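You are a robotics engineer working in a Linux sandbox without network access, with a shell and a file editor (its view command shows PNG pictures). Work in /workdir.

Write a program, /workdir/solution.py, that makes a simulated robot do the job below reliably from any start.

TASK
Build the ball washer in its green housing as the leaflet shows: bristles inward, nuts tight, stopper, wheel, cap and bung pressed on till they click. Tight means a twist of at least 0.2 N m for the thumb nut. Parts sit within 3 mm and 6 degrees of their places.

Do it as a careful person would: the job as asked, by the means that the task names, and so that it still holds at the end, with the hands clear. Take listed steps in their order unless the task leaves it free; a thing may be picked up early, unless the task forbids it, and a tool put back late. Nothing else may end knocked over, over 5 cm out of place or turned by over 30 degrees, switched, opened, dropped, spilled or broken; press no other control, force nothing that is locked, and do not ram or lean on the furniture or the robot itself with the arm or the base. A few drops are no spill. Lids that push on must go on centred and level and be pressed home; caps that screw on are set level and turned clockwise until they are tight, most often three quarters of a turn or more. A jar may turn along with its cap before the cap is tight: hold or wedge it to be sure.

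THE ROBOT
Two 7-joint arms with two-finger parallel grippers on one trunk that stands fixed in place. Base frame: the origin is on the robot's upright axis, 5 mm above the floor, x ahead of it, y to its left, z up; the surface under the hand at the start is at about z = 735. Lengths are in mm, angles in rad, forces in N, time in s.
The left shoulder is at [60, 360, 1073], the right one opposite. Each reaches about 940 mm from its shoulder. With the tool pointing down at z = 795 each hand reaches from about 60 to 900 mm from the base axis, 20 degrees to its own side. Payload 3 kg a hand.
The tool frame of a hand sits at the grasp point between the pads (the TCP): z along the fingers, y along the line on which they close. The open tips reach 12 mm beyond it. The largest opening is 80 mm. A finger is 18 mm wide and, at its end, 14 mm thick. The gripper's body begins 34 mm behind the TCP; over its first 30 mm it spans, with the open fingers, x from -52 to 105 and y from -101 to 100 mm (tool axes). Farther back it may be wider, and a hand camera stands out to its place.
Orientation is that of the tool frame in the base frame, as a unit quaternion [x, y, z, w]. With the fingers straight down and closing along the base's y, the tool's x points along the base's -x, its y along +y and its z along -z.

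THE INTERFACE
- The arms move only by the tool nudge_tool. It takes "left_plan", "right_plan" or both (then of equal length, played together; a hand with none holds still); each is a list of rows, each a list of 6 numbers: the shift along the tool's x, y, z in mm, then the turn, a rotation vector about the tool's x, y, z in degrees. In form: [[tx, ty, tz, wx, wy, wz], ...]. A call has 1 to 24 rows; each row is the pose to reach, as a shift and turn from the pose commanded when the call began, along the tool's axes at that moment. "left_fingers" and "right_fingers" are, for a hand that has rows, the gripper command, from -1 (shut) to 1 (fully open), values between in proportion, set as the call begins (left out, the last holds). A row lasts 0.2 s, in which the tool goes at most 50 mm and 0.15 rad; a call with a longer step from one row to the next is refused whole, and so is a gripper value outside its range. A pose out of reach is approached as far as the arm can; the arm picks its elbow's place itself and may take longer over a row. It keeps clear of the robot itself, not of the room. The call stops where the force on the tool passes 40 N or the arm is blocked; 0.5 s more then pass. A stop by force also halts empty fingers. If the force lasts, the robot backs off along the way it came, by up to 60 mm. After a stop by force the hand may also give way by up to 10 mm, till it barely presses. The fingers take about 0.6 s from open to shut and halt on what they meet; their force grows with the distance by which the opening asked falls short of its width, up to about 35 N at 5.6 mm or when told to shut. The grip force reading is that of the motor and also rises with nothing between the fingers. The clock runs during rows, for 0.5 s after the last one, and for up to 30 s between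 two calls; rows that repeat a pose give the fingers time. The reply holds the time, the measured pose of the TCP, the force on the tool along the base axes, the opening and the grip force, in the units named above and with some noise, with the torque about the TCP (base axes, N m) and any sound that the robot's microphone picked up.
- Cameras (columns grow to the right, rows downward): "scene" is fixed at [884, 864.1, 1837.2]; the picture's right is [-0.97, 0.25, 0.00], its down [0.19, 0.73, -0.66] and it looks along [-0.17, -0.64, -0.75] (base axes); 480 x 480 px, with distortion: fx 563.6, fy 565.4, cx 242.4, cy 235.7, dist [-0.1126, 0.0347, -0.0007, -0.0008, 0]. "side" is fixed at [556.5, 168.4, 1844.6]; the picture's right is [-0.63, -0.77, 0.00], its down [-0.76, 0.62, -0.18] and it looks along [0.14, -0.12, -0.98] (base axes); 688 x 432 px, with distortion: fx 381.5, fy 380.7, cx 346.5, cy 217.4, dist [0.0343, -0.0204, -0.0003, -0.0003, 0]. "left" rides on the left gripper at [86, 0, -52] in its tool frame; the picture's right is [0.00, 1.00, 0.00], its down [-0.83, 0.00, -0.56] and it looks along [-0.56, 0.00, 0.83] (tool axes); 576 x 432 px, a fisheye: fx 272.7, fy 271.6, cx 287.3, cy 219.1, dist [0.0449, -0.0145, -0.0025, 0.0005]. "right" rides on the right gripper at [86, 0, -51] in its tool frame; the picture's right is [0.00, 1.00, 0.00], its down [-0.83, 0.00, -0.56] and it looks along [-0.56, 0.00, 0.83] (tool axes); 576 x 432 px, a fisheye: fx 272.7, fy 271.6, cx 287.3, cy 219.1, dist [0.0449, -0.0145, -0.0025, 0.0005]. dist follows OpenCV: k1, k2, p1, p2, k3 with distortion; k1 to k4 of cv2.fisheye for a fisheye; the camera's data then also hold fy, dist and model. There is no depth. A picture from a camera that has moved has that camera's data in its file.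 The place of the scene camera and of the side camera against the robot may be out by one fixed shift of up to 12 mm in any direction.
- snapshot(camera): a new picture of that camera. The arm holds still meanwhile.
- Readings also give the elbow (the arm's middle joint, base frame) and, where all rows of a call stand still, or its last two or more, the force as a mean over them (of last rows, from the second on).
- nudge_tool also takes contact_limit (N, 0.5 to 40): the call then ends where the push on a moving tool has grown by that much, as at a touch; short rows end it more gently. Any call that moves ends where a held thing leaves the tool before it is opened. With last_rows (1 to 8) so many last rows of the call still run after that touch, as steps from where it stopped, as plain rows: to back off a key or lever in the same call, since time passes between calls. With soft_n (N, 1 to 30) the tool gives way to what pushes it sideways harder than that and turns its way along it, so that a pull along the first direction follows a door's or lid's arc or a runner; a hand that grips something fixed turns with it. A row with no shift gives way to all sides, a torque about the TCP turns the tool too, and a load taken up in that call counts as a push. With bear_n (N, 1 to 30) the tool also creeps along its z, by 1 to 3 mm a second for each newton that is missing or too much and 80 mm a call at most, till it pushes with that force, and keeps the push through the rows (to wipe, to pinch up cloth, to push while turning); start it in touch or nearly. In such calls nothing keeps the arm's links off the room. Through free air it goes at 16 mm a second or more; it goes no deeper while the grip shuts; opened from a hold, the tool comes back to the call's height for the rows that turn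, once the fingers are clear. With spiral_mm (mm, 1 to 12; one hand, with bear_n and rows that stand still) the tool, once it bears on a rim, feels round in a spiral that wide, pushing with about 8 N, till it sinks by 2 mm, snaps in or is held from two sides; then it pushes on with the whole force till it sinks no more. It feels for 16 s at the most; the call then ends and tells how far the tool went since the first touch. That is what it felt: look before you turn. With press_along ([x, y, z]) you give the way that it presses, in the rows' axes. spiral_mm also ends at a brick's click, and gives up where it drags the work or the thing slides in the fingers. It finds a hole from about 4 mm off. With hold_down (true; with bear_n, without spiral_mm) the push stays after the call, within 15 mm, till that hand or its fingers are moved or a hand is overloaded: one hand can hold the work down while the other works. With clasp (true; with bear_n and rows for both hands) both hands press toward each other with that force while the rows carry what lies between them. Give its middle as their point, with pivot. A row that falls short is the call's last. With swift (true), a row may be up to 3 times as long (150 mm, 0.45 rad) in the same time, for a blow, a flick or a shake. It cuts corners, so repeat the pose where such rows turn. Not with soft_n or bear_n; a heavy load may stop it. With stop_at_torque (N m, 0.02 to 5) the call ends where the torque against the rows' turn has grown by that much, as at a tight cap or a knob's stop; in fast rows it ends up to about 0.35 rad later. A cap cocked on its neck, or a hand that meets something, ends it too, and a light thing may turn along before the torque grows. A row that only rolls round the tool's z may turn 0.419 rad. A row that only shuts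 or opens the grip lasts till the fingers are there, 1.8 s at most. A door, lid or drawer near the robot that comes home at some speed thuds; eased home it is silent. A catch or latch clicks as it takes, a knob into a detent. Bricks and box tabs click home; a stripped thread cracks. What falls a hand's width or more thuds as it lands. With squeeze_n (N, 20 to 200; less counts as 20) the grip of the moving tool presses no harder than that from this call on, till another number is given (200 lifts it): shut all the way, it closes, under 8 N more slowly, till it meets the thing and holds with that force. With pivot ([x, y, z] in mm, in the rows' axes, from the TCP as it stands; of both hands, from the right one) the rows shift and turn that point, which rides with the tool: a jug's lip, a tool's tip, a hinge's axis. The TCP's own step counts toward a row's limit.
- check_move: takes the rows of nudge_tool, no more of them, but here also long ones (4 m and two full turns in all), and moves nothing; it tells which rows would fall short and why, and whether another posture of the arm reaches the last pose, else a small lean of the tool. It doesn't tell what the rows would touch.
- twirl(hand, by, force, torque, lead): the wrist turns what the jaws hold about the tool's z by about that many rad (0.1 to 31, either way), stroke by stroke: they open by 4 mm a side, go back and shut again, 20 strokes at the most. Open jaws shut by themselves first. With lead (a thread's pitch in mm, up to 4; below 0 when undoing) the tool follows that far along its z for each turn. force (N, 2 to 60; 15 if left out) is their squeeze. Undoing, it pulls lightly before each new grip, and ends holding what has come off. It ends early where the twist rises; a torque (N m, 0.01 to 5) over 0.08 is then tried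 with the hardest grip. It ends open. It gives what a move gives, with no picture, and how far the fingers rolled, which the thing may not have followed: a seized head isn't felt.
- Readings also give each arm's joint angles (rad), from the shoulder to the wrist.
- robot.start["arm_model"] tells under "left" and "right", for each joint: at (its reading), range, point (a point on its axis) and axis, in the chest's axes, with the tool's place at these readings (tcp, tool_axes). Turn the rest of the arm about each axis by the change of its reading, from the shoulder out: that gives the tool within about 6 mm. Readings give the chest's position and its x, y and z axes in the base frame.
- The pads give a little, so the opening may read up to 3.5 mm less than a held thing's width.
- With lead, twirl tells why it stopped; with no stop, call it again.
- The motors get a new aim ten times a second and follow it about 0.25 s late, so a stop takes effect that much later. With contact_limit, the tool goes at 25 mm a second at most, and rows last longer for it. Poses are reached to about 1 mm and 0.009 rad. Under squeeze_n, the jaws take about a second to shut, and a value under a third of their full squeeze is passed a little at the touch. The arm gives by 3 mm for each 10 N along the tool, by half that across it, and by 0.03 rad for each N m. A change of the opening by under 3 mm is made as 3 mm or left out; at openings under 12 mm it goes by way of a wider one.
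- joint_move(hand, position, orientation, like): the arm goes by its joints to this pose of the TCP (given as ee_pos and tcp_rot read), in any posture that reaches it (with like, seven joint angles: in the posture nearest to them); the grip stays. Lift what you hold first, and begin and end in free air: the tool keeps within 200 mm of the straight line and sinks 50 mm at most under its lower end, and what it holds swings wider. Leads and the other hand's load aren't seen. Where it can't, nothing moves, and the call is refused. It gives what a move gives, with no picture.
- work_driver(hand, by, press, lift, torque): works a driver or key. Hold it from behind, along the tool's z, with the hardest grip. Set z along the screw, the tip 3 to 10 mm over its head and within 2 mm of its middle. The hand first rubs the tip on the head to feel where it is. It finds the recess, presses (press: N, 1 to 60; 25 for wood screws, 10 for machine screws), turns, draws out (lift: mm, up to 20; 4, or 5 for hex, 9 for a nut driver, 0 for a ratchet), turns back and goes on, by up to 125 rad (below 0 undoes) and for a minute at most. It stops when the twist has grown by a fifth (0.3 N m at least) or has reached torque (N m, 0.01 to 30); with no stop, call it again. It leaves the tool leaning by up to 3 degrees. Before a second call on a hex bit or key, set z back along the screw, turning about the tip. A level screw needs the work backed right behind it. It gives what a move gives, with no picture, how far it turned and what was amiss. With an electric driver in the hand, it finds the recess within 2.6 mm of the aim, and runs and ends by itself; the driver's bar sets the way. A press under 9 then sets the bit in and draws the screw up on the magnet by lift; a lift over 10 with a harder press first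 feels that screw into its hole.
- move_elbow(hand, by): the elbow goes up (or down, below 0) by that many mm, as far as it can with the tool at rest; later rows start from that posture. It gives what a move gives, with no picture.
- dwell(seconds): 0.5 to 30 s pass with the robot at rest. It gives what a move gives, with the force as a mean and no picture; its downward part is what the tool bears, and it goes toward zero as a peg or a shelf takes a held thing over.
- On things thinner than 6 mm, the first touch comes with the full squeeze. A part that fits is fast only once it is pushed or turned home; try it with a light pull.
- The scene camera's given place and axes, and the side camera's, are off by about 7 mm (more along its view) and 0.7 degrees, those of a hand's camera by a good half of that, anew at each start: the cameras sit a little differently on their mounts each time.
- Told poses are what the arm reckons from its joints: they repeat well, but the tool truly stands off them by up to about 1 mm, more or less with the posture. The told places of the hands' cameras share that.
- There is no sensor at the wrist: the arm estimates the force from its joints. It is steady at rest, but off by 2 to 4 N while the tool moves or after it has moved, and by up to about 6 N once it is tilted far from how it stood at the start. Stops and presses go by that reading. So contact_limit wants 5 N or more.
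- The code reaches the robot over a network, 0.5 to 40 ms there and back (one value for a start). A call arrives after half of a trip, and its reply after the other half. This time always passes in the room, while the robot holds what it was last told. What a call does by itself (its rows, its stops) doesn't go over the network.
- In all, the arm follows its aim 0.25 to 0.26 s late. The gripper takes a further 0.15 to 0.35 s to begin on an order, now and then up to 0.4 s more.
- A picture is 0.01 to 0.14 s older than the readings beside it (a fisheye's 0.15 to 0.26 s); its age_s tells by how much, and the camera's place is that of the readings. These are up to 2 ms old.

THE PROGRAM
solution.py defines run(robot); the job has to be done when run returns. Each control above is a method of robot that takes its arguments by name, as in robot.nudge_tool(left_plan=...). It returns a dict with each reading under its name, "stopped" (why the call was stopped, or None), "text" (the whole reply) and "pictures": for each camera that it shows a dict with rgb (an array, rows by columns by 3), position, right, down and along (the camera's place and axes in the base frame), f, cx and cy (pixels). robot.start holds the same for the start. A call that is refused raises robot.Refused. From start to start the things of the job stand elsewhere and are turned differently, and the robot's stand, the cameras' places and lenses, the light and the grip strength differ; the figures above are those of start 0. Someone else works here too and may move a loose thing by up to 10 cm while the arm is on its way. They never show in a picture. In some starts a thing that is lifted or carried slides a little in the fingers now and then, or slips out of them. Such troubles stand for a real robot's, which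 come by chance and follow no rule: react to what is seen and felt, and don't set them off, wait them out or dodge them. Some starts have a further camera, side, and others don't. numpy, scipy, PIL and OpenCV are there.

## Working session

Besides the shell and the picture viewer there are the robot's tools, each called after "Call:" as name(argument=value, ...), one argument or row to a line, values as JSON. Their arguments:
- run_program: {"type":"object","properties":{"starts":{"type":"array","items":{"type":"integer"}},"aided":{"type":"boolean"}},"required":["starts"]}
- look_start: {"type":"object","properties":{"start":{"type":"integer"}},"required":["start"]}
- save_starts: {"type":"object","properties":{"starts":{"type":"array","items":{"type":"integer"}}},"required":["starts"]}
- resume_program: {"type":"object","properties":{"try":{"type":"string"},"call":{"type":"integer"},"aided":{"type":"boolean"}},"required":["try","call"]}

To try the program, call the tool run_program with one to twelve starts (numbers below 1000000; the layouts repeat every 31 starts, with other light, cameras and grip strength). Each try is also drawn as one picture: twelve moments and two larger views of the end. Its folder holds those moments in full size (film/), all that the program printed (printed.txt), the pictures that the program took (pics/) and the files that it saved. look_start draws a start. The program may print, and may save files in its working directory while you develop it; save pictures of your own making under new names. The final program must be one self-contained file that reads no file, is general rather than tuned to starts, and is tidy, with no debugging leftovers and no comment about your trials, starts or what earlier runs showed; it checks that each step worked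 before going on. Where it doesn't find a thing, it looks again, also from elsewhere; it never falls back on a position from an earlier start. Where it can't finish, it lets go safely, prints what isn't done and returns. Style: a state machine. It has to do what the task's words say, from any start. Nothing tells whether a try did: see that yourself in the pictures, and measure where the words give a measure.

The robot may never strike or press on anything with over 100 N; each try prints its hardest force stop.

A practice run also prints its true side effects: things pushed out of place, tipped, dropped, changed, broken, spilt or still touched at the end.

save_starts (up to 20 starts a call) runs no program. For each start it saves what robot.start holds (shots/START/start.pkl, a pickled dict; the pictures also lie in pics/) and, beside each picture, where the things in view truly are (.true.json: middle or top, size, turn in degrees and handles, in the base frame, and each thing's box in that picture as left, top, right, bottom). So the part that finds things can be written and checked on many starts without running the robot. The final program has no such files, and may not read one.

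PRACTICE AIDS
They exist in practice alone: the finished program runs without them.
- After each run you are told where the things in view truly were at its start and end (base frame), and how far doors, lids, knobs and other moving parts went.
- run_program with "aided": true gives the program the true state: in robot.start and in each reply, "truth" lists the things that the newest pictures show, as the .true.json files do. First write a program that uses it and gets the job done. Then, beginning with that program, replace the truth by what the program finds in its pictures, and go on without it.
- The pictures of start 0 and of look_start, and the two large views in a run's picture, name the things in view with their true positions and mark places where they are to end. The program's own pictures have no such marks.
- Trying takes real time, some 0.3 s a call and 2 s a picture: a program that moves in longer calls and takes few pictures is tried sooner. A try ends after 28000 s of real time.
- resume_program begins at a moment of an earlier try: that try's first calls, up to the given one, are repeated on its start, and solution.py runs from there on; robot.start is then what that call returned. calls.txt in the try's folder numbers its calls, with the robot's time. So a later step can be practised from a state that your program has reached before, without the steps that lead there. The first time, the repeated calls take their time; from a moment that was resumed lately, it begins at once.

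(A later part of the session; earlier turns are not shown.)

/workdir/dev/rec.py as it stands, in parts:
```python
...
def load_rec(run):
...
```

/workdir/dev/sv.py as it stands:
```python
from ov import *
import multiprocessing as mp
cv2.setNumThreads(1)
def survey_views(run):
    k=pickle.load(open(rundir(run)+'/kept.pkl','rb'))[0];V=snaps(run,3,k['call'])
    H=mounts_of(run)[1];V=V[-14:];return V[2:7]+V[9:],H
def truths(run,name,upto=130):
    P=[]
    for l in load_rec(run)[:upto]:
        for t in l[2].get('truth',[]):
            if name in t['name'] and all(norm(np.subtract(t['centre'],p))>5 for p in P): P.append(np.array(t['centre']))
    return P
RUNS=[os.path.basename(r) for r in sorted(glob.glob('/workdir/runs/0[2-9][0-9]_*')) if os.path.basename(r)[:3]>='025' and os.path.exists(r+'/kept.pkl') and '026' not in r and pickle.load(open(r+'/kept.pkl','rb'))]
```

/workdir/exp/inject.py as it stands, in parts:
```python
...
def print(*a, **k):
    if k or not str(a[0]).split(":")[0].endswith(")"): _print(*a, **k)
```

Call:
run_program(
  starts=[118,119,120,121,122,123,124,125,126,127,128,129],
)

```text
start 118: the program ran to its end; ended at 2343 s after 1376 calls; force stops 0; side effects: none; picture: runs/035_start118/film.png
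truly, at the start (base frame, mm): floor brush middle [632.0, 436.0, 755.0], turned -77.0 degrees; stiff brush middle [661.0, -160.0, 778.0], turned -90.0 degrees; soft brush middle [661.0, -254.0, 778.0], turned -90.0 degrees; stiff brush middle [661.0, -207.0, 778.0], turned -90.0 degrees; soft brush middle [661.0, -301.0, 778.0], turned -90.0 degrees; stiff brush middle [661.0, -395.0, 778.0], turned -90.0 degrees; soft brush middle [661.0, -348.0, 778.0], turned -90.0 degrees; rotor brush middle [776.0, -371.0, 785.0], turned -96.0 degrees; seal ring middle [816.0, -239.0, 746.0], turned -91.0 degrees; washer cover middle [837.0, 359.0, 762.0], turned -81.0 degrees; bearing bush middle [622.0, 208.0, 760.0], turned -83.0 degrees; towel post middle [663.0, 295.0, 796.0], turned -83.0 degrees; groove brush middle [671.0, 221.0, 785.0], turned -83.0 degrees; thumb nut middle [595.0, -118.0, 748.0], turned -106.0 degrees; thumb nut middle [596.0, -197.0, 748.0], turned -82.0 degrees; thumb nut middle [566.0, -254.0, 748.0], turned -114.0 degrees
truly, at the end (base frame, mm): floor brush middle [760.0, 40.0, 771.0], turned -166.0 degrees; stiff brush middle [815.0, 70.0, 789.0], turned -60.0 degrees; soft brush middle [761.0, 103.0, 789.0], turned -1.0 degrees; stiff brush middle [759.0, -22.0, 789.0], turned 179.0 degrees; soft brush middle [705.0, 10.0, 789.0], turned 119.0 degrees; stiff brush middle [706.0, 73.0, 789.0], turned 59.0 degrees; soft brush middle [814.0, 8.0, 789.0], turned -121.0 degrees; rotor brush middle [760.0, 40.0, 829.0], turned -68.0 degrees; seal ring middle [760.0, 40.0, 798.0], turned -62.0 degrees; washer cover middle [771.0, 40.0, 823.0], turned -91.0 degrees; bearing bush middle [760.0, 40.0, 841.0], turned -91.0 degrees; towel post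 middle [851.0, -61.0, 801.0], turned -85.0 degrees; groove brush middle [657.0, -50.0, 790.0], turned -121.0 degrees; thumb nut middle [720.0, 131.0, 836.0], turned -82.0 degrees; thumb nut middle [859.0, 39.0, 836.0], turned -28.0 degrees; thumb nut middle [717.0, -49.0, 836.0], turned -75.0 degrees
approach (floor brush): it is no longer where it was
grasp (thumb nut): it slipped out of the fingers
carry (stopper): it slipped out of the fingers
The ball washer is built.
cpu 126 calls 1377

start 119: the program ran to its end; ended at 2217 s after 1297 calls; force stops 0; side effects: none; picture: runs/035_start119/film.png
truly, at the start (base frame, mm): floor brush middle [641.0, 333.0, 758.0], turned -101.0 degrees; stiff brush middle [622.0, -270.0, 781.0], turned -99.0 degrees; soft brush middle [607.0, -362.0, 781.0], turned -99.0 degrees; stiff brush middle [615.0, -316.0, 781.0], turned -99.0 degrees; soft brush middle [600.0, -409.0, 781.0], turned -99.0 degrees; stiff brush middle [585.0, -502.0, 781.0], turned -99.0 degrees; soft brush middle [593.0, -455.0, 781.0], turned -99.0 degrees; rotor brush middle [702.0, -499.0, 788.0], turned -114.0 degrees; seal ring middle [759.0, -309.0, 748.0], turned -95.0 degrees; washer cover middle [844.0, 199.0, 765.0], turned -87.0 degrees; bearing bush middle [569.0, 127.0, 763.0], turned -98.0 degrees; towel post middle [631.0, 201.0, 799.0], turned -98.0 degrees; groove brush middle [620.0, 126.0, 788.0], turned -98.0 degrees; thumb nut middle [526.0, -126.0, 751.0], turned -91.0 degrees; thumb nut middle [551.0, -215.0, 751.0], turned -102.0 degrees; thumb nut middle [538.0, -330.0, 751.0], turned -96.0 degrees
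truly, at the end (base frame, mm): floor brush middle [741.0, -59.0, 774.0], turned -146.0 degrees; stiff brush middle [732.0, -122.0, 792.0], turned 172.0 degrees; soft brush middle [682.0, -83.0, 792.0], turned 113.0 degrees; stiff brush middle [798.0, -34.0, 792.0], turned -67.0 degrees; soft brush middle [791.0, -96.0, 792.0], turned -127.0 degrees; stiff brush middle [690.0, -20.0, 792.0], turned 53.0 degrees; soft brush middle [748.0, 4.0, 792.0], turned -7.0 degrees; rotor brush middle [740.0, -59.0, 832.0], turned -78.0 degrees; seal ring middle [740.0, -59.0, 800.0], turned -65.0 degrees; washer cover middle [752.0, -61.0, 826.0], turned -97.0 degrees; bearing bush middle [740.0, -59.0, 844.0], turned 134.0 degrees; towel post middle [819.0, -169.0, 804.0], turned -83.0 degrees; groove brush middle [627.0, -137.0, 793.0], turned -119.0 degrees; thumb nut middle [710.0, 36.0, 839.0], turned -97.0 degrees; thumb nut middle [838.0, -71.0, 839.0], turned 118.0 degrees; thumb nut middle [687.0, -142.0, 839.0], turned -43.0 degrees
carry (bearing bush): it slipped out of the fingers
The ball washer is built.
cpu 99 calls 1298

start 120: the program ran to its end; ended at 2170 s after 1249 calls; force stops 1, the hardest at 40 N; side effects: none; picture: runs/035_start120/film.png
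truly, at the start (base frame, mm): floor brush middle [658.0, 322.0, 751.0], turned -104.0 degrees; stiff brush middle [634.0, -255.0, 774.0], turned -94.0 degrees; soft brush middle [626.0, -348.0, 774.0], turned -94.0 degrees; stiff brush middle [630.0, -301.0, 774.0], turned -94.0 degrees; soft brush middle [623.0, -395.0, 774.0], turned -94.0 degrees; stiff brush middle [615.0, -489.0, 774.0], turned -94.0 degrees; soft brush middle [619.0, -442.0, 774.0], turned -94.0 degrees; rotor brush middle [714.0, -488.0, 781.0], turned -98.0 degrees; seal ring middle [802.0, -351.0, 741.0], turned -88.0 degrees; washer cover middle [867.0, 222.0, 758.0], turned -99.0 degrees; bearing bush middle [625.0, 109.0, 756.0], turned -83.0 degrees; towel post middle [665.0, 196.0, 792.0], turned -83.0 degrees; groove brush middle [673.0, 122.0, 781.0], turned -83.0 degrees; thumb nut middle [541.0, -214.0, 744.0], turned -126.0 degrees; thumb nut middle [559.0, -274.0, 744.0], turned -119.0 degrees; thumb nut middle [536.0, -319.0, 744.0], turned -95.0 degrees
truly, at the end (base frame, mm): floor brush middle [749.0, -72.0, 767.0], turned -142.0 degrees; stiff brush middle [740.0, -135.0, 785.0], turned 172.0 degrees; soft brush middle [798.0, -111.0, 785.0], turned -128.0 degrees; stiff brush middle [807.0, -49.0, 785.0], turned -68.0 degrees; soft brush middle [757.0, -11.0, 785.0], turned -8.0 degrees; stiff brush middle [699.0, -34.0, 785.0], turned 52.0 degrees; soft brush middle [690.0, -96.0, 785.0], turned 112.0 degrees; rotor brush middle [748.0, -73.0, 825.0], turned -68.0 degrees; seal ring middle [748.0, -73.0, 793.0], turned -54.0 degrees; washer cover middle [760.0, -75.0, 819.0], turned -98.0 degrees; bearing bush middle [748.0, -72.0, 837.0], turned -98.0 degrees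; towel post middle [825.0, -185.0, 797.0], turned -66.0 degrees; groove brush middle [634.0, -150.0, 786.0], turned -98.0 degrees; thumb nut middle [719.0, 22.0, 832.0], turned -119.0 degrees; thumb nut middle [846.0, -87.0, 832.0], turned 101.0 degrees; thumb nut middle [694.0, -156.0, 832.0], turned -64.0 degrees
carry (seal ring): it slipped out of the fingers
The ball washer is built.
cpu 103 calls 1250

start 121: the program ran to its end; ended at 593 s after 341 calls; force stops 0; side effects: none; picture: runs/035_start121/film.png
truly, at the start (base frame, mm): floor brush middle [604.0, 496.0, 746.0], turned -65.0 degrees; stiff brush middle [684.0, -84.0, 769.0], turned -85.0 degrees; soft brush middle [692.0, -178.0, 769.0], turned -85.0 degrees; stiff brush middle [688.0, -131.0, 769.0], turned -85.0 degrees; soft brush middle [696.0, -225.0, 769.0], turned -85.0 degrees; stiff brush middle [704.0, -318.0, 769.0], turned -85.0 degrees; soft brush middle [700.0, -272.0, 769.0], turned -85.0 degrees; rotor brush middle [807.0, -309.0, 776.0], turned -81.0 degrees; seal ring middle [858.0, -137.0, 736.0], turned -69.0 degrees; washer cover middle [802.0, 364.0, 753.0], turned -84.0 degrees; bearing bush middle [592.0, 270.0, 751.0], turned -72.0 degrees; towel post middle [614.0, 364.0, 787.0], turned -72.0 degrees; groove brush middle [638.0, 292.0, 776.0], turned -72.0 degrees; thumb nut middle [591.0, -69.0, 739.0], turned -93.0 degrees; thumb nut middle [625.0, -122.0, 739.0], turned -56.0 degrees; thumb nut middle [606.0, -191.0, 739.0], turned -77.0 degrees
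truly, at the end (base frame, mm): floor brush middle [761.0, 110.0, 762.0], turned -151.0 degrees; stiff brush middle [704.0, 138.0, 780.0], turned 64.0 degrees; soft brush middle [818.0, 83.0, 780.0], turned -116.0 degrees; stiff brush middle [813.0, 145.0, 780.0], turned -55.0 degrees; soft brush middle [696.0, -225.0, 769.0], turned -85.0 degrees; stiff brush middle [766.0, 48.0, 780.0], turned -175.0 degrees; soft brush middle [700.0, -272.0, 769.0], turned -85.0 degrees; rotor brush middle [807.0, -309.0, 776.0], turned -81.0 degrees; seal ring middle [858.0, -137.0, 736.0], turned -69.0 degrees; washer cover middle [802.0, 364.0, 753.0], turned -84.0 degrees; bearing bush middle [592.0, 270.0, 751.0], turned -72.0 degrees; towel post middle [614.0, 364.0, 787.0], turned -72.0 degrees; groove brush middle [638.0, 292.0, 776.0], turned -72.0 degrees; thumb nut middle [591.0, -69.0, 739.0], turned -93.0 degrees; thumb nut middle [625.0, -122.0, 739.0], turned -56.0 degrees; thumb nut middle [606.0, -191.0, 739.0], turned -77.0 degrees
approach (soft brush): the left arm was stopped on its way
approach (soft brush): the left arm was stopped on its way
approach (soft brush): the left arm was stopped on its way
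approach (soft brush): the left arm was stopped on its way
approach (soft brush): the left arm was stopped on its way
approach (soft brush): the left arm was stopped on its way
approach (soft brush): the left arm was stopped on its way
approach (soft brush): the left arm was stopped on its way
approach (soft brush): the left arm was stopped on its way
Not done: soft brush, seal ring, rotor brush, cover, thumb nut, stopper, bearing bush, wheel, groove brush, towel post, cap, bung
cpu 45 calls 342

start 122: the program ran to its end; ended at 2727 s after 1577 calls; force stops 3, the hardest at 44 N; side effects: none; picture: runs/035_start122/film.png
truly, at the start (base frame, mm): floor brush middle [646.0, 432.0, 748.0], turned -87.0 degrees; stiff brush middle [655.0, -154.0, 771.0], turned -89.0 degrees; soft brush middle [656.0, -248.0, 771.0], turned -89.0 degrees; stiff brush middle [655.0, -201.0, 771.0], turned -89.0 degrees; soft brush middle [656.0, -295.0, 771.0], turned -89.0 degrees; stiff brush middle [657.0, -389.0, 771.0], turned -89.0 degrees; soft brush middle [656.0, -342.0, 771.0], turned -89.0 degrees; rotor brush middle [729.0, -356.0, 778.0], turned -61.0 degrees; seal ring middle [855.0, -230.0, 738.0], turned -91.0 degrees; washer cover middle [854.0, 315.0, 755.0], turned -98.0 degrees; bearing bush middle [618.0, 222.0, 753.0], turned -97.0 degrees; towel post middle [677.0, 298.0, 789.0], turned -97.0 degrees; groove brush middle [668.0, 223.0, 778.0], turned -97.0 degrees; thumb nut middle [573.0, -79.0, 741.0], turned -79.0 degrees; thumb nut middle [586.0, -186.0, 741.0], turned -94.0 degrees; thumb nut middle [582.0, -308.0, 741.0], turned -116.0 degrees
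truly, at the end (base frame, mm): floor brush middle [758.0, 21.0, 764.0], turned -174.0 degrees; stiff brush middle [813.0, 50.0, 782.0], turned -62.0 degrees; soft brush middle [760.0, 85.0, 782.0], turned -2.0 degrees; stiff brush middle [756.0, -42.0, 782.0], turned 178.0 degrees; soft brush middle [702.0, -8.0, 782.0], turned 118.0 degrees; stiff brush middle [704.0, 55.0, 782.0], turned 60.0 degrees; soft brush middle [811.0, -12.0, 782.0], turned -122.0 degrees; rotor brush middle [757.0, 21.0, 822.0], turned -32.0 degrees; seal ring middle [757.0, 21.0, 790.0], turned -64.0 degrees; washer cover middle [769.0, 20.0, 816.0], turned -92.0 degrees; bearing bush middle [758.0, 21.0, 833.0], turned -17.0 degrees; towel post middle [846.0, -82.0, 794.0], turned -92.0 degrees; groove brush middle [653.0, -67.0, 783.0], turned -120.0 degrees; thumb nut middle [713.0, -67.0, 828.0], turned -63.0 degrees; thumb nut middle [719.0, 112.0, 828.0], turned -89.0 degrees; thumb nut middle [857.0, 18.0, 828.0], turned -60.0 degrees
carry (stiff brush): it slipped out of the fingers
draw_free (stiff brush): it lay too awkwardly to be picked up
insert (seal ring): it doesn't go in
The ball washer is built.
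cpu 198 calls 1578

start 123: the program ran to its end; ended at 2416 s after 1448 calls; force stops 0; side effects: none; picture: runs/035_start123/film.png
truly, at the start (base frame, mm): floor brush middle [703.0, 382.0, 748.0], turned -102.0 degrees; stiff brush middle [676.0, -213.0, 771.0], turned -92.0 degrees; soft brush middle [672.0, -307.0, 771.0], turned -92.0 degrees; stiff brush middle [674.0, -260.0, 771.0], turned -92.0 degrees; soft brush middle [671.0, -354.0, 771.0], turned -92.0 degrees; stiff brush middle [667.0, -448.0, 771.0], turned -92.0 degrees; soft brush middle [669.0, -401.0, 771.0], turned -92.0 degrees; rotor brush middle [773.0, -424.0, 778.0], turned -85.0 degrees; seal ring middle [817.0, -273.0, 738.0], turned -97.0 degrees; washer cover middle [907.0, 281.0, 755.0], turned -84.0 degrees; bearing bush middle [651.0, 180.0, 753.0], turned -95.0 degrees; towel post middle [708.0, 257.0, 789.0], turned -95.0 degrees; groove brush middle [702.0, 183.0, 778.0], turned -95.0 degrees; thumb nut middle [628.0, -92.0, 741.0], turned -96.0 degrees; thumb nut middle [594.0, -224.0, 741.0], turned -78.0 degrees; thumb nut middle [576.0, -276.0, 741.0], turned -134.0 degrees
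truly, at the end (base frame, mm): floor brush middle [791.0, -26.0, 764.0], turned -147.0 degrees; stiff brush middle [849.0, 1.0, 782.0], turned -66.0 degrees; soft brush middle [798.0, 37.0, 782.0], turned -6.0 degrees; stiff brush middle [785.0, -88.0, 782.0], turned 174.0 degrees; soft brush middle [843.0, -62.0, 782.0], turned -126.0 degrees; stiff brush middle [741.0, 12.0, 782.0], turned 54.0 degrees; soft brush middle [734.0, -51.0, 782.0], turned 114.0 degrees; rotor brush middle [792.0, -25.0, 822.0], turned -61.0 degrees; seal ring middle [792.0, -25.0, 790.0], turned -67.0 degrees; washer cover middle [804.0, -27.0, 816.0], turned -96.0 degrees; bearing bush middle [792.0, -25.0, 834.0], turned -113.0 degrees; towel post middle [873.0, -135.0, 794.0], turned -75.0 degrees; groove brush middle [680.0, -105.0, 783.0], turned -125.0 degrees; thumb nut middle [760.0, 69.0, 829.0], turned -120.0 degrees; thumb nut middle [740.0, -110.0, 829.0], turned -81.0 degrees; thumb nut middle [890.0, -36.0, 829.0], turned 60.0 degrees
approach (floor brush): it is no longer where it was
grasp (bearing bush): it slipped out of the fingers
The ball washer is built.
cpu 117 calls 1449

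start 124: the program ran to its end; ended at 2293 s after 1335 calls; force stops 1, the hardest at 40 N; side effects: none; picture: runs/035_start124/film.png
truly, at the start (base frame, mm): floor brush middle [687.0, 341.0, 756.0], turned -103.0 degrees; stiff brush middle [672.0, -232.0, 779.0], turned -98.0 degrees; soft brush middle [659.0, -325.0, 779.0], turned -98.0 degrees; stiff brush middle [665.0, -279.0, 779.0], turned -98.0 degrees; soft brush middle [652.0, -372.0, 779.0], turned -98.0 degrees; stiff brush middle [639.0, -465.0, 779.0], turned -98.0 degrees; soft brush middle [646.0, -418.0, 779.0], turned -98.0 degrees; rotor brush middle [761.0, -459.0, 786.0], turned -105.0 degrees; seal ring middle [822.0, -322.0, 747.0], turned -95.0 degrees; washer cover middle [875.0, 222.0, 764.0], turned -112.0 degrees; bearing bush middle [631.0, 119.0, 761.0], turned -78.0 degrees; towel post middle [663.0, 209.0, 797.0], turned -78.0 degrees; groove brush middle [678.0, 135.0, 786.0], turned -78.0 degrees; thumb nut middle [592.0, -159.0, 749.0], turned -77.0 degrees; thumb nut middle [558.0, -216.0, 749.0], turned -80.0 degrees; thumb nut middle [579.0, -367.0, 749.0], turned -128.0 degrees
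truly, at the end (base frame, mm): floor brush middle [771.0, -42.0, 772.0], turned -131.0 degrees; stiff brush middle [829.0, -17.0, 791.0], turned -66.0 degrees; soft brush middle [822.0, -79.0, 791.0], turned -126.0 degrees; stiff brush middle [765.0, -105.0, 791.0], turned 174.0 degrees; soft brush middle [777.0, 20.0, 791.0], turned -6.0 degrees; stiff brush middle [720.0, -6.0, 790.0], turned 54.0 degrees; soft brush middle [714.0, -69.0, 791.0], turned 114.0 degrees; rotor brush middle [772.0, -43.0, 830.0], turned -74.0 degrees; seal ring middle [770.0, -43.0, 799.0], turned -63.0 degrees; washer cover middle [784.0, -43.0, 825.0], turned -96.0 degrees; bearing bush middle [772.0, -42.0, 842.0], turned -95.0 degrees; towel post middle [853.0, -151.0, 803.0], turned -127.0 degrees; groove brush middle [660.0, -124.0, 792.0], turned -126.0 degrees; thumb nut middle [739.0, 51.0, 837.0], turned -21.0 degrees; thumb nut middle [870.0, -53.0, 837.0], turned 98.0 degrees; thumb nut middle [720.0, -128.0, 837.0], turned -84.0 degrees
carry (cover): it slipped out of the fingers
The ball washer is built.
cpu 132 calls 1336

start 125: the program ran to its end; ended at 2312 s after 1364 calls; force stops 0; side effects: none; picture: runs/035_start125/film.png
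truly, at the start (base frame, mm): floor brush middle [688.0, 356.0, 753.0], turned -102.0 degrees; stiff brush middle [635.0, -270.0, 776.0], turned -99.0 degrees; soft brush middle [621.0, -362.0, 776.0], turned -99.0 degrees; stiff brush middle [628.0, -316.0, 776.0], turned -99.0 degrees; soft brush middle [614.0, -409.0, 776.0], turned -99.0 degrees; stiff brush middle [599.0, -502.0, 776.0], turned -99.0 degrees; soft brush middle [606.0, -455.0, 776.0], turned -99.0 degrees; rotor brush middle [686.0, -507.0, 783.0], turned -100.0 degrees; seal ring middle [768.0, -344.0, 743.0], turned -102.0 degrees; washer cover middle [876.0, 211.0, 760.0], turned -101.0 degrees; bearing bush middle [628.0, 132.0, 758.0], turned -111.0 degrees; towel post middle [704.0, 191.0, 794.0], turned -111.0 degrees; groove brush middle [677.0, 121.0, 783.0], turned -111.0 degrees; thumb nut middle [576.0, -191.0, 746.0], turned -108.0 degrees; thumb nut middle [559.0, -256.0, 746.0], turned -109.0 degrees; thumb nut middle [534.0, -319.0, 746.0], turned -123.0 degrees
truly, at the end (base frame, mm): floor brush middle [766.0, -82.0, 769.0], turned -135.0 degrees; stiff brush middle [826.0, -61.0, 787.0], turned -69.0 degrees; soft brush middle [814.0, -123.0, 787.0], turned -131.0 degrees; stiff brush middle [754.0, -143.0, 787.0], turned 170.0 degrees; soft brush middle [777.0, -20.0, 787.0], turned -10.0 degrees; stiff brush middle [719.0, -41.0, 787.0], turned 50.0 degrees; soft brush middle [707.0, -103.0, 787.0], turned 109.0 degrees; rotor brush middle [767.0, -82.0, 827.0], turned -65.0 degrees; seal ring middle [766.0, -81.0, 795.0], turned -75.0 degrees; washer cover middle [779.0, -85.0, 821.0], turned -101.0 degrees; bearing bush middle [767.0, -82.0, 839.0], turned -76.0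 degrees; towel post middle [839.0, -197.0, 799.0], turned -166.0 degrees; groove brush middle [650.0, -154.0, 788.0], turned -138.0 degrees; thumb nut middle [709.0, -162.0, 834.0], turned 17.0 degrees; thumb nut middle [742.0, 14.0, 834.0], turned -68.0 degrees; thumb nut middle [864.0, -100.0, 834.0], turned 89.0 degrees
grasp (floor brush): it slipped out of the fingers
carry (thumb nut): it slipped out of the fingers
The ball washer is built.
cpu 107 calls 1365

start 126: the program ran to its end; ended at 2230 s after 1314 calls; force stops 0; side effects: none; picture: runs/035_start126/film.png
truly, at the start (base frame, mm): floor brush middle [629.0, 386.0, 752.0], turned -102.0 degrees; stiff brush middle [632.0, -200.0, 775.0], turned -94.0 degrees; soft brush middle [626.0, -294.0, 775.0], turned -94.0 degrees; stiff brush middle [629.0, -247.0, 775.0], turned -94.0 degrees; soft brush middle [623.0, -341.0, 775.0], turned -94.0 degrees; stiff brush middle [616.0, -435.0, 775.0], turned -94.0 degrees; soft brush middle [619.0, -388.0, 775.0], turned -94.0 degrees; rotor brush middle [729.0, -435.0, 782.0], turned -97.0 degrees; seal ring middle [769.0, -281.0, 743.0], turned -95.0 degrees; washer cover middle [828.0, 263.0, 760.0], turned -96.0 degrees; bearing bush middle [628.0, 168.0, 757.0], turned -86.0 degrees; towel post middle [672.0, 253.0, 793.0], turned -86.0 degrees; groove brush middle [677.0, 178.0, 782.0], turned -86.0 degrees; thumb nut middle [545.0, -52.0, 745.0], turned -105.0 degrees; thumb nut middle [528.0, -235.0, 745.0], turned -79.0 degrees; thumb nut middle [567.0, -326.0, 745.0], turned -86.0 degrees
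truly, at the end (base frame, mm): floor brush middle [750.0, -11.0, 768.0], turned 176.0 degrees; stiff brush middle [806.0, 16.0, 786.0], turned -65.0 degrees; stiff brush middle [698.0, 26.0, 786.0], turned 55.0 degrees; soft brush middle [692.0, -37.0, 786.0], turned 115.0 degrees; rotor brush middle [749.0, -11.0, 826.0], turned -66.0 degrees; seal ring middle [749.0, -11.0, 795.0], turned -66.0 degrees; washer cover middle [760.0, -12.0, 821.0], turned -96.0 degrees; bearing bush middle [749.0, -11.0, 838.0], turned -105.0 degrees; towel post middle [830.0, -119.0, 798.0], turned -148.0 degrees; groove brush middle [639.0, -92.0, 787.0], turned -126.0 degrees; thumb nut middle [716.0, 82.0, 833.0], turned -96.0 degrees; thumb nut middle [848.0, -20.0, 833.0], turned 126.0 degrees; thumb nut middle [699.0, -96.0, 833.0], turned -38.0 degrees; hatch stopper middle [698.0, -6.0, 833.0], turned -36.0 degrees; hand wheel middle [749.0, -11.0, 869.0], turned -54.0 degrees; wheel cap middle [749.0, -11.0, 887.0], turned -92.0 degrees
approach (thumb nut): it is no longer where it was
The ball washer is built.
cpu 90 calls 1315

start 127: the program ran to its end; ended at 2250 s after 1288 calls; force stops 0; side effects: none; picture: runs/035_start127/film.png
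truly, at the start (base frame, mm): floor brush middle [654.0, 398.0, 747.0], turned -98.0 degrees; stiff brush middle [660.0, -214.0, 770.0], turned -98.0 degrees; soft brush middle [647.0, -307.0, 770.0], turned -98.0 degrees; stiff brush middle [654.0, -261.0, 770.0], turned -98.0 degrees; soft brush middle [640.0, -354.0, 770.0], turned -98.0 degrees; stiff brush middle [627.0, -447.0, 770.0], turned -98.0 degrees; soft brush middle [634.0, -400.0, 770.0], turned -98.0 degrees; rotor brush middle [717.0, -480.0, 777.0], turned -64.0 degrees; seal ring middle [794.0, -287.0, 737.0], turned -94.0 degrees; washer cover middle [834.0, 241.0, 754.0], turned -96.0 degrees; bearing bush middle [582.0, 189.0, 752.0], turned -98.0 degrees; towel post middle [643.0, 263.0, 788.0], turned -98.0 degrees; groove brush middle [632.0, 188.0, 777.0], turned -98.0 degrees; thumb nut middle [570.0, -66.0, 740.0], turned -71.0 degrees; thumb nut middle [573.0, -189.0, 740.0], turned -115.0 degrees; thumb nut middle [587.0, -301.0, 740.0], turned -100.0 degrees
truly, at the end (base frame, mm): floor brush middle [755.0, -25.0, 763.0], turned -180.0 degrees; stiff brush middle [749.0, -87.0, 781.0], turned 174.0 degrees; soft brush middle [806.0, -62.0, 781.0], turned -126.0 degrees; stiff brush middle [813.0, 1.0, 781.0], turned -66.0 degrees; soft brush middle [761.0, 37.0, 781.0], turned -6.0 degrees; stiff brush middle [705.0, 12.0, 781.0], turned 54.0 degrees; soft brush middle [697.0, -50.0, 781.0], turned 114.0 degrees; rotor brush middle [755.0, -26.0, 821.0], turned -33.0 degrees; seal ring middle [755.0, -25.0, 789.0], turned -62.0 degrees; washer cover middle [767.0, -27.0, 815.0], turned -96.0 degrees; bearing bush middle [755.0, -26.0, 833.0], turned -115.0 degrees; towel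 post middle [836.0, -134.0, 793.0], turned -166.0 degrees; groove brush middle [644.0, -106.0, 782.0], turned -126.0 degrees; thumb nut middle [704.0, -110.0, 828.0], turned -30.0 degrees; thumb nut middle [723.0, 69.0, 828.0], turned -101.0 degrees; thumb nut middle [854.0, -35.0, 828.0], turned 116.0 degrees
approach (floor brush): it is no longer where it was
The ball washer is built.
cpu 87 calls 1289

start 128: the program ran to its end; ended at 1986 s after 1157 calls; force stops 0; side effects: none; picture: runs/035_start128/film.png
truly, at the start (base frame, mm): floor brush middle [763.0, 268.0, 748.0], turned -89.0 degrees; stiff brush middle [630.0, -326.0, 771.0], turned -102.0 degrees; soft brush middle [611.0, -418.0, 771.0], turned -102.0 degrees; stiff brush middle [620.0, -372.0, 771.0], turned -102.0 degrees; soft brush middle [601.0, -465.0, 771.0], turned -102.0 degrees; stiff brush middle [583.0, -557.0, 771.0], turned -102.0 degrees; soft brush middle [592.0, -511.0, 771.0], turned -102.0 degrees; rotor brush middle [686.0, -579.0, 778.0], turned -105.0 degrees; seal ring middle [771.0, -417.0, 739.0], turned -107.0 degrees; washer cover middle [926.0, 130.0, 756.0], turned -105.0 degrees; bearing bush middle [653.0, 64.0, 753.0], turned -94.0 degrees; towel post middle [709.0, 143.0, 789.0], turned -94.0 degrees; groove brush middle [704.0, 68.0, 778.0], turned -94.0 degrees; thumb nut middle [599.0, -203.0, 741.0], turned -86.0 degrees; thumb nut middle [582.0, -266.0, 741.0], turned -80.0 degrees; thumb nut middle [513.0, -392.0, 741.0], turned -79.0 degrees
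truly, at the end (base frame, mm): floor brush middle [777.0, -148.0, 764.0], turned -158.0 degrees; stiff brush middle [761.0, -209.0, 782.0], turned 166.0 degrees; soft brush middle [716.0, -165.0, 782.0], turned 105.0 degrees; stiff brush middle [838.0, -132.0, 782.0], turned -74.0 degrees; soft brush middle [822.0, -192.0, 782.0], turned -134.0 degrees; stiff brush middle [732.0, -104.0, 782.0], turned 45.0 degrees; soft brush middle [793.0, -87.0, 782.0], turned -14.0 degrees; rotor brush middle [777.0, -149.0, 822.0], turned -66.0 degrees; seal ring middle [777.0, -148.0, 791.0], turned -77.0 degrees; washer cover middle [788.0, -152.0, 817.0], turned -105.0 degrees; bearing bush middle [777.0, -149.0, 834.0], turned -79.0 degrees; towel post middle [841.0, -268.0, 794.0], turned -82.0 degrees; groove brush middle [655.0, -211.0, 783.0], turned -111.0 degrees; thumb nut middle [759.0, -51.0, 829.0], turned -66.0 degrees; thumb nut middle [714.0, -224.0, 829.0], turned -47.0 degrees; thumb nut middle [873.0, -173.0, 829.0], turned 139.0 degrees
The ball washer is built.
cpu 68 calls 1158

start 129: the program ran to its end; ended at 2435 s after 1457 calls; force stops 1, the hardest at 40 N; side effects: none; picture: runs/035_start129/film.png
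truly, at the start (base frame, mm): floor brush middle [658.0, 428.0, 761.0], turned -99.0 degrees; stiff brush middle [641.0, -198.0, 784.0], turned -91.0 degrees; soft brush middle [639.0, -292.0, 784.0], turned -91.0 degrees; stiff brush middle [640.0, -245.0, 784.0], turned -91.0 degrees; soft brush middle [638.0, -339.0, 784.0], turned -91.0 degrees; stiff brush middle [636.0, -433.0, 784.0], turned -91.0 degrees; soft brush middle [637.0, -386.0, 784.0], turned -91.0 degrees; rotor brush middle [738.0, -408.0, 791.0], turned -75.0 degrees; seal ring middle [812.0, -225.0, 751.0], turned -92.0 degrees; washer cover middle [841.0, 307.0, 768.0], turned -92.0 degrees; bearing bush middle [601.0, 213.0, 766.0], turned -87.0 degrees; towel post middle [647.0, 298.0, 802.0], turned -87.0 degrees; groove brush middle [651.0, 223.0, 791.0], turned -87.0 degrees; thumb nut middle [630.0, -137.0, 754.0], turned -109.0 degrees; thumb nut middle [546.0, -141.0, 754.0], turned -115.0 degrees; thumb nut middle [541.0, -203.0, 754.0], turned -124.0 degrees
truly, at the end (base frame, mm): floor brush middle [755.0, 11.0, 777.0], turned 168.0 degrees; stiff brush middle [811.0, 38.0, 795.0], turned -64.0 degrees; soft brush middle [760.0, 73.0, 795.0], turned -4.0 degrees; stiff brush middle [750.0, -52.0, 795.0], turned 176.0 degrees; soft brush middle [807.0, -24.0, 795.0], turned -124.0 degrees; stiff brush middle [703.0, 47.0, 795.0], turned 56.0 degrees; soft brush middle [698.0, -16.0, 795.0], turned 116.0 degrees; rotor brush middle [755.0, 11.0, 835.0], turned -43.0 degrees; seal ring middle [755.0, 11.0, 803.0], turned -66.0 degrees; washer cover middle [768.0, 9.0, 829.0], turned -95.0 degrees; bearing bush middle [756.0, 10.0, 846.0], turned -108.0 degrees; towel post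 middle [839.0, -96.0, 807.0], turned -154.0 degrees; groove brush middle [647.0, -73.0, 796.0], turned -127.0 degrees; thumb nut middle [706.0, -75.0, 841.0], turned -120.0 degrees; thumb nut middle [853.0, 3.0, 841.0], turned 82.0 degrees; thumb nut middle [720.0, 104.0, 841.0], turned -70.0 degrees
verify (groove brush): it doesn't sit in its place
The ball washer is built.
cpu 110 calls 1458
```

```bash
cd /workdir && cat notes.sh; tail -25 runs/035_start121/notes.txt | cut -c1-330; cat dev/calls.py
```

```text
#!/bin/bash
# notes.sh run-suffix include-regex
for f in $(ls -d /workdir/runs/*$1*); do echo; echo -n "${f##*/}: "
grep -E "${2:-==|TROUBLE|hunt|meet|passed|replan|spiral|press|crash}" $f/notes.txt | sed -E 's/stopped in row [0-9]+ \((left|right) hand\): //g; s/\.0([],])/\1/g; s/, /,/g; s/ brush//' | cut -c1-${3:-130} | tr '\n' ' '; done; echo
[253] held [0.1, 0.0, 0.3] [0.1, 0.0, -0.1] 0.77 0.78
[258] held [0.8, 0.1, 2.7] [-0.1, 0.1, 0.1] 0.51 0.78
[258] goal [0.5, -0.0, -0.1] 0.71
[262] held [0.0, -0.0, -0.0] [0.0, 0.1, 0.0] 0.79 0.79
[262] goal [-0.2, 0.2, 0.1] 0.71
[266] insert 0.0 -0.37 [-0.8, -1.9, 1.5]
[270] verify [0.5, -0.5, -0.4] 0.12 0.55
[270] == soft brush [0.0, 63.6] l12@66/35 7.1
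[274] TROUBLE APPROACH the left arm was stopped on its way []
[277] == soft brush [0.0, 63.6] l12@66/35 7.1
[281] TROUBLE APPROACH the left arm was stopped on its way []
[284] == soft brush [0.0, 63.6] l12@66/35 7.1
[288] TROUBLE APPROACH the left arm was stopped on its way []
[291] == soft brush [0.0, 63.6] l12@66/35 7.1
[295] TROUBLE APPROACH the left arm was stopped on its way []
[298] == soft brush [0.0, 63.6] l12@66/35 7.1
[302] TROUBLE APPROACH the left arm was stopped on its way []
[305] == soft brush [0.0, 63.6] l12@66/35 7.1
[309] TROUBLE APPROACH the left arm was stopped on its way []
[312] == soft brush [0.0, 63.6] l12@66/35 7.1
[316] TROUBLE APPROACH the left arm was stopped on its way []
[319] == soft brush [0.0, 63.6] l12@66/35 7.1
[323] TROUBLE APPROACH the left arm was stopped on its way []
[326] == soft brush [0.0, 63.6] l12@66/35 7.1
[330] TROUBLE APPROACH the left arm was stopped on its way []
# calls.py run from to [-j]
import sys
from rec import *
L=load_rec(sys.argv[1])
for i in range(int(sys.argv[2]),min(len(L),int(sys.argv[3])+1)):
    n,kw,r=L[i]
    if n=='snapshot': print(i,'snap',kw['camera']);continue
    if 'refused' in r: print(i,n,r);continue
    h=kw.get('hand') or ('left' if 'left_plan' in kw else 'right')
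    o={k:(round(v,2) if isinstance(v,float) else v) for k,v in kw.items() if not k.endswith('_plan') and k!='hand'}
    if h+'_ee_pos' not in r: print(i,n,r['text'][:200]);continue
    rows=kw.get(h+'_plan',[[0]*6])
    extra={k:v for k,v in r.items() if not k.startswith(('left','right','chest')) and k not in('clock','text','pictures','truth') and v}
    extra={k[:9]:str(v)[:58].split('): ')[-1] for k,v in extra.items() if not k.startswith('stopped in')}
    print(i,n[:5],h[0],len(rows),np.round(rows[-1],1).tolist(),o or '',r[h+'_ee_pos'],'F',r[h+'_contact_force'],'w',r[h+'_width'],np.degrees(r[h+'_joint angles']).round().astype(int).tolist() if '-j' in sys.argv else '',r[h+'_moment'] if '-m' in sys.argv else '',extra or '')
```

```bash
cd /workdir/dev && python calls.py 035_start121 269 283 -j; python - <<'E'
from rec import *
L=load_rec('035_start121')
print(L[274][2]['text'])
print(L[273][2]['text'])
E
grep "==" ../runs/035_start121/notes.txt | head -8
```

```text
269 nudge l 8 [-11.8, -0.0, -43.4, -0.0, -0.0, 0.0]  [817.1, 83.8, 859.8] F [-1.8, -1.3, -0.9] w 33.1 [14, 55, 8, 70, -6, 40, -3]  
270 snap left
271 nudge l 24 [-21.4, -218.6, -15.0, 2.1, -27.5, 154.6] {'left_fingers': 1.0} [736.7, -120.0, 879.8] F [-1.3, -0.6, -1.1] w 79.9 [6, 67, 45, 64, -30, 42, -144]  
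272 nudge l 13 [-32.9, 99.3, 33.4, -9.7, 4.6, 78.2] {'left_fingers': 1.0} [699.0, -217.6, 885.7] F [-1.5, -0.4, -1.8] w 79.9 [8, 99, 96, 49, -83, 59, -209]  
273 nudge l 3 [28.3, 1.5, -41.2, 0.0, -0.0, -0.0]  [699.0, -218.2, 936.2] F [0.9, -0.9, -0.3] w 79.9 [7, 91, 90, 51, -73, 59, -208]  
274 joint l 1 [0, 0, 0, 0, 0, 0] {'position': [400.0, 500.0, 1040.0], 'like': [0.0, -0.1, 0.0, 2.25, 0.0, 1.0, 0.0], 'orientation': [6.123233995736766e-17, 1.0, 6.123233995736766e-17, 3.749399456654644e-33]} [399.9, 499.9, 1040.1] F [0.9, -0.2, -0.6] w 79.9 [-24, -30, 2, 153, 1, 57, -23]  
275 dwell r 1 [0, 0, 0, 0, 0, 0] {'seconds': 2} [400.0, -500.7, 1039.9] F [-0.9, 1.4, 1.7] w 79.9 [-15, -30, -7, 153, -4, 57, -19]  
276 nudge l 1 [0.0, -0.0, 0.0, -0.0, 0.0, -0.0] {'left_fingers': 1.0} [400.0, 499.8, 1040.1] F [1.0, -0.2, -0.8] w 79.9 [-24, -30, 2, 153, 1, 57, -23]  
277 nudge l 2 [0.0, -0.0, 0.0, -0.0, -0.0, 0.0]  [400.0, 499.8, 1040.1] F [1.0, -0.2, -0.6] w 79.9 [-24, -30, 2, 153, 1, 57, -23]  
278 nudge l 24 [-180.8, -441.7, 93.4, 2.0, -30.4, 159.3] {'left_fingers': 1.0} [580.7, 57.6, 946.2] F [-0.9, 1.1, -1.4] w 79.9 [17, 15, 10, 123, 28, 34, -157]  
279 nudge l 16 [31.2, 262.2, 161.3, -12.2, 9.8, 102.5] {'left_fingers': 1.0} [693.1, -214.4, 888.3] F [-0.7, -0.8, -1.3] w 79.9 [6, 94, 87, 54, -74, 55, -209]  
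280 nudge l 3 [28.3, 1.3, -41.2, 0.0, -0.0, -0.0]  [693.0, -215.3, 939.1] F [-1.5, -1.5, -2.0] w 79.9 [5, 88, 85, 55, -68, 56, -208]  
281 joint l 1 [0, 0, 0, 0, 0, 0] {'position': [400.0, 500.0, 1040.0], 'like': [0.0, -0.1, 0.0, 2.25, 0.0, 1.0, 0.0], 'orientation': [6.123233995736766e-17, 1.0, 6.123233995736766e-17, 3.749399456654644e-33]} [399.5, 500.2, 1040.3] F [-1.2, 0.6, 0.9] w 79.9 [-24, -30, 1, 153, 1, 57, -23]  
282 dwell r 1 [0, 0, 0, 0, 0, 0] {'seconds': 2} [400.2, -500.7, 1039.8] F [-0.4, 0.7, 2.1] w 79.9 [-15, -30, -7, 153, -4, 57, -19]  
283 nudge l 1 [0.0, 0.0, 0.0, -0.0, -0.0, -0.0] {'left_fingers': 1.0} [400.0, 500.0, 1040.0] F [-1.7, 0.2, 0.9] w 79.9 [-24, -30, 1, 153, 1, 57, -23]  
clock: 414.7
left_ee_pos: [399.9, 499.9, 1040.1]
left_tcp_rot: [-0.003, 1.0, -0.001, 0.0]
left_contact_force: [0.9, -0.2, -0.6]
left_moment: [0.13, -0.08, -0.09]
left_width: 79.9
left_grasp_force: 0.0
left_joint angles: [-0.424, -0.524, 0.033, 2.674, 0.021, 0.993, -0.403]
left_elbow: [-18.0, 322.0, 1388.1]
right_ee_pos: [400.0, -500.6, 1039.9]
right_tcp_rot: [-0.001, 1.0, 0.002, 0.001]
right_contact_force: [-0.6, 1.3, 1.7]
right_moment: [-0.21, -0.03, -0.13]
right_width: 79.9
right_grasp_force: 0.0
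right_joint angles: [-0.264, -0.527, -0.126, 2.672, -0.072, 0.995, -0.335]
right_elbow: [-28.0, -347.0, 1387.1]
chest position: [0.2, -0.1, 1073.1]
chest axes: [[1.0, 0.0001, 0.0], [-0.0001, 1.0, 0.0], [0.0, 0.0, 1.0]]
clock: 409.7
left_ee_pos: [699.0, -218.2, 936.2]
left_tcp_rot: [0.724, -0.622, 0.214, 0.205]
left_contact_force: [0.9, -0.9, -0.3]
left_moment: [0.33, -0.1, -0.06]
left_width: 79.9
left_grasp_force: 0.0
left_joint angles: [0.129, 1.583, 1.567, 0.885, -1.281, 1.03, -3.632]
left_elbow: [363.1, 238.0, 1069.0]
right_ee_pos: [400.1, -500.5, 1039.9]
right_tcp_rot: [-0.001, 1.0, 0.002, 0.001]
right_contact_force: [-1.0, 0.0, 1.2]
right_moment: [0.0, 0.04, -0.13]
right_width: 79.9
right_grasp_force: 0.0
right_joint angles: [-0.264, -0.527, -0.126, 2.672, -0.072, 0.995, -0.335]
right_elbow: [-28.0, -347.0, 1387.1]
left joints allow a turn about the tool's z of: [0.0, -5.76]
chest position: [0.2, -0.1, 1073.1]
chest axes: [[1.0, 0.0, 0.0], [0.0, 1.0, 0.0], [0.0, 0.0, 1.0]]
[90] == floor brush [0.0, 0.0] l25.6@27/0 0.1
[120] == stiff brush [55.1, 31.8] l12@64/8 0.8
[147] == stiff brush [-55.1, 31.8] l12@63/0 0.3
[182] == stiff brush [0.0, -63.6] r12@64/8 1.6
[232] == soft brush [55.1, -31.8] l30@65/15 3.6
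[270] == soft brush [0.0, 63.6] l12@66/35 7.1
[277] == soft brush [0.0, 63.6] l12@66/35 7.1
[284] == soft brush [0.0, 63.6] l12@66/35 7.1
```

```bash
cd /workdir/dev && cat rec.py | head -40; cat fk.py | head -50; cat t_route.py | head -40
```

```text
from meas import *
import glob,os
from PIL import Image
def rundir(r):
    return r if os.path.isdir(r) else (sorted(glob.glob(f'/workdir/runs/*{r}')) or sorted(glob.glob(f'/workdir/runs/{r}*')))[-1]
def load_rec(run):
    run=rundir(run)
    L=pickle.load(open(run+'/rec.pkl','rb'))
    F=sorted((f for f in glob.glob(run+'/pics/*.png')),key=lambda f:int(os.path.basename(f).split('_')[0]))
    n=sum(len(l[2].get('pictures',{})) for l in L[1:])
    rest=F[len(F)-n:] if n<=len([f for f in F if '/000_' not in f]) else [f for f in F if '/000_' not in f]
    for k,p in L[0][2]['pictures'].items(): p['file']=f'{run}/pics/000_{k}.png'
    for l in L[1:]:
        for k,p in l[2].get('pictures',{}).items():
            if rest: p['file']=rest.pop(0); assert p['file'].endswith(k+'.png')
    return L
def with_rgb(rep):
    rep=dict(rep);rep['pictures']={k:dict(p,rgb=np.asarray(Image.open(p['file']).convert('RGB'))) for k,p in rep.get('pictures',{}).items()};return rep
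class End(BaseException): pass
class Replay:
    class Refused(Exception): pass
    def __init__(s,run,stop=10**9): s.log=load_rec(run);s.i=0;s.start=with_rgb(s.log[0][2]);s.stop=stop
    def __getattr__(s,name):
        def call(**kw):
            if s.i+1>=min(len(s.log),s.stop+1): raise End('end')
            s.i+=1;n,k,rep=s.log[s.i]
            if n!=name: raise End(f'diverged at {s.i}: {name} vs {n}')
            if 'refused' in rep: raise s.Refused(rep['refused'])
            return with_rgb(rep)
        return call
def rec_views(run,only=None):
    R=Replay(run);arms={};V=[]
    for n in('right','left'):
        i=[i for i,l in enumerate(R.log) if l[0]=='snapshot' and l[1]['camera']==n][0];R.i=i-1
        st=R.start;R.start=[l[2] for l in R.log[:i] if n+'_ee_pos' in l[2]][-1];arms[n]=Arm(R,n);R.start=st
    for i,(n,kw,rep) in enumerate(R.log):
        if n=='snapshot' and kw['camera'] in arms:
            if only is not None and i not in only: continue
            R.i=i-1;a=arms[kw['camera']];v=a.look();v.hand=a.name;v.call=i;v.raw=with_rgb(rep)['pictures'][a.name]['rgb'];V.append(v)
        else:
from sv import *
from t_route import ARMS
def joints_of(L,i,h):
    m=L[0][2]['arm_model'][h];r=L[i][2];q=r[h+'_joint angles'];T=pose(r['chest position'],np.array(r['chest axes']).T);out=[]
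    for j,a in zip([dict(point=a,axis=b,at=c) for a,b,c in zip(m['point'],m['axis'],m['at'])],q):
        p,ax=np.array(j['point']),np.array(j['axis']);out.append((apply(T,p),T[:3,:3]@ax));T=T@moved(np.eye(4),np.r_[0,0,0,ax*np.degrees(a-j['at'])],p)
    return out
def tool_of(L,i,h): r=L[i][2];return pose(r[h+'_ee_pos'],Rotation.from_quat(r[h+'_tcp_rot']).as_matrix())
from ctx import *
import time,types,multiprocessing as mp
cv2.setNumThreads(1)
def fake_arms():
    A=[]
    for n,s in(('right',1),('left',-1)):
        a=Arm.__new__(Arm);a.name=n;a.sense=s;a.shoulder=SHOULDER*(1,s,1);A.append(a)
    return A
ARMS=fake_arms()
def bench_of(run,upto=None):
    k=pickle.load(open(rundir(run)+'/kept.pkl','rb'))[0]
    B=Bench(np.array(k['fixtures']['HOUSING']));B.fixtures={eval(a):np.array(b) for a,b in k['fixtures'].items()}
    B.parts=[Part(eval(p[0]),np.array(p[1])) for p in k['parts']]
    for kind,seats in STEPS:
        if kind is upto or upto is None: break
        for p,s in zip(B.all_of(kind),seats): p.seat=s;p.frame=B.housing@s
    return B
def site(B,p,f): return Site(p.kind,f,B.bodies(p),B.table)
def desc(t):
    z=t.hold.tool[:3,2];return f"{t.arm.name[0]}{t.hold.width:g}@{t.hold.tool[2,3]:.0f}/{np.degrees(np.arccos(-z[2])):.0f}"
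def work(a):
    kind,rot=a;kind=eval(kind);B=bench_of('025_start40',kind);p=B.all_of(kind)[0];seat=dict(STEPS)[kind][0];out=[];t=time.time()
    H=usable_holds(kind);places=site(B,p,B.housing@seat).takes(ARMS,H,kind.drop)
    for yaw in (0,80,170,250):
        f=pose(apply(B.housing,(-185,0,0)),turn(UP*yaw)@turn(rot));f=raised(f,B.table-apply(f,kind.shape.skin)[:,2].min());f=shifted(f,-(f[:3,:3]@kind.shape.middle)*(1,1,0));p.frame=f
        picks=site(B,p,f).takes(ARMS,H,2);r=best_route(kind,ARMS,picks,places)
        out.append('>'.join(map(desc,r[:-1:2]))+f" {route_cost(r):.0f}" if r else f"none({len(picks)})")
    return f"{kind.name} {rot} {len(H)} {len(places)}: "+' | '.join(out)+f" {time.time()-t:.0f}s"
if __name__=='__main__':
    C=[('STIFF_BRUSH',(0,90,0)),('STIFF_BRUSH',(0,-90,0)),('STIFF_BRUSH',(90,0,0)),('NUT',(180,0,0)),('NUT',(90,0,0)),('ROTOR',(90,0,0)),('ROTOR',(103,0,0)),('STOPPER',(180,0,0)),('STOPPER',(133,0,0)),('BUSH',(74,0,0)),('BUSH',(180,0,0)),('WHEEL',(180,0,0)),('WHEEL',(40,0,0)),('GROOVE_BRUSH',(88,0,0)),('POST',(86,0,0)),('CAP',(180,0,0)),('CAP',(42,0,0)),('CAP',(90,0,0)),('BUNG',(102,0,0)),('BUNG',(180,0,0)),('BUNG',(62,0,0))]
    for r in mp.Pool(2).imap(work,C): print(r)
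```

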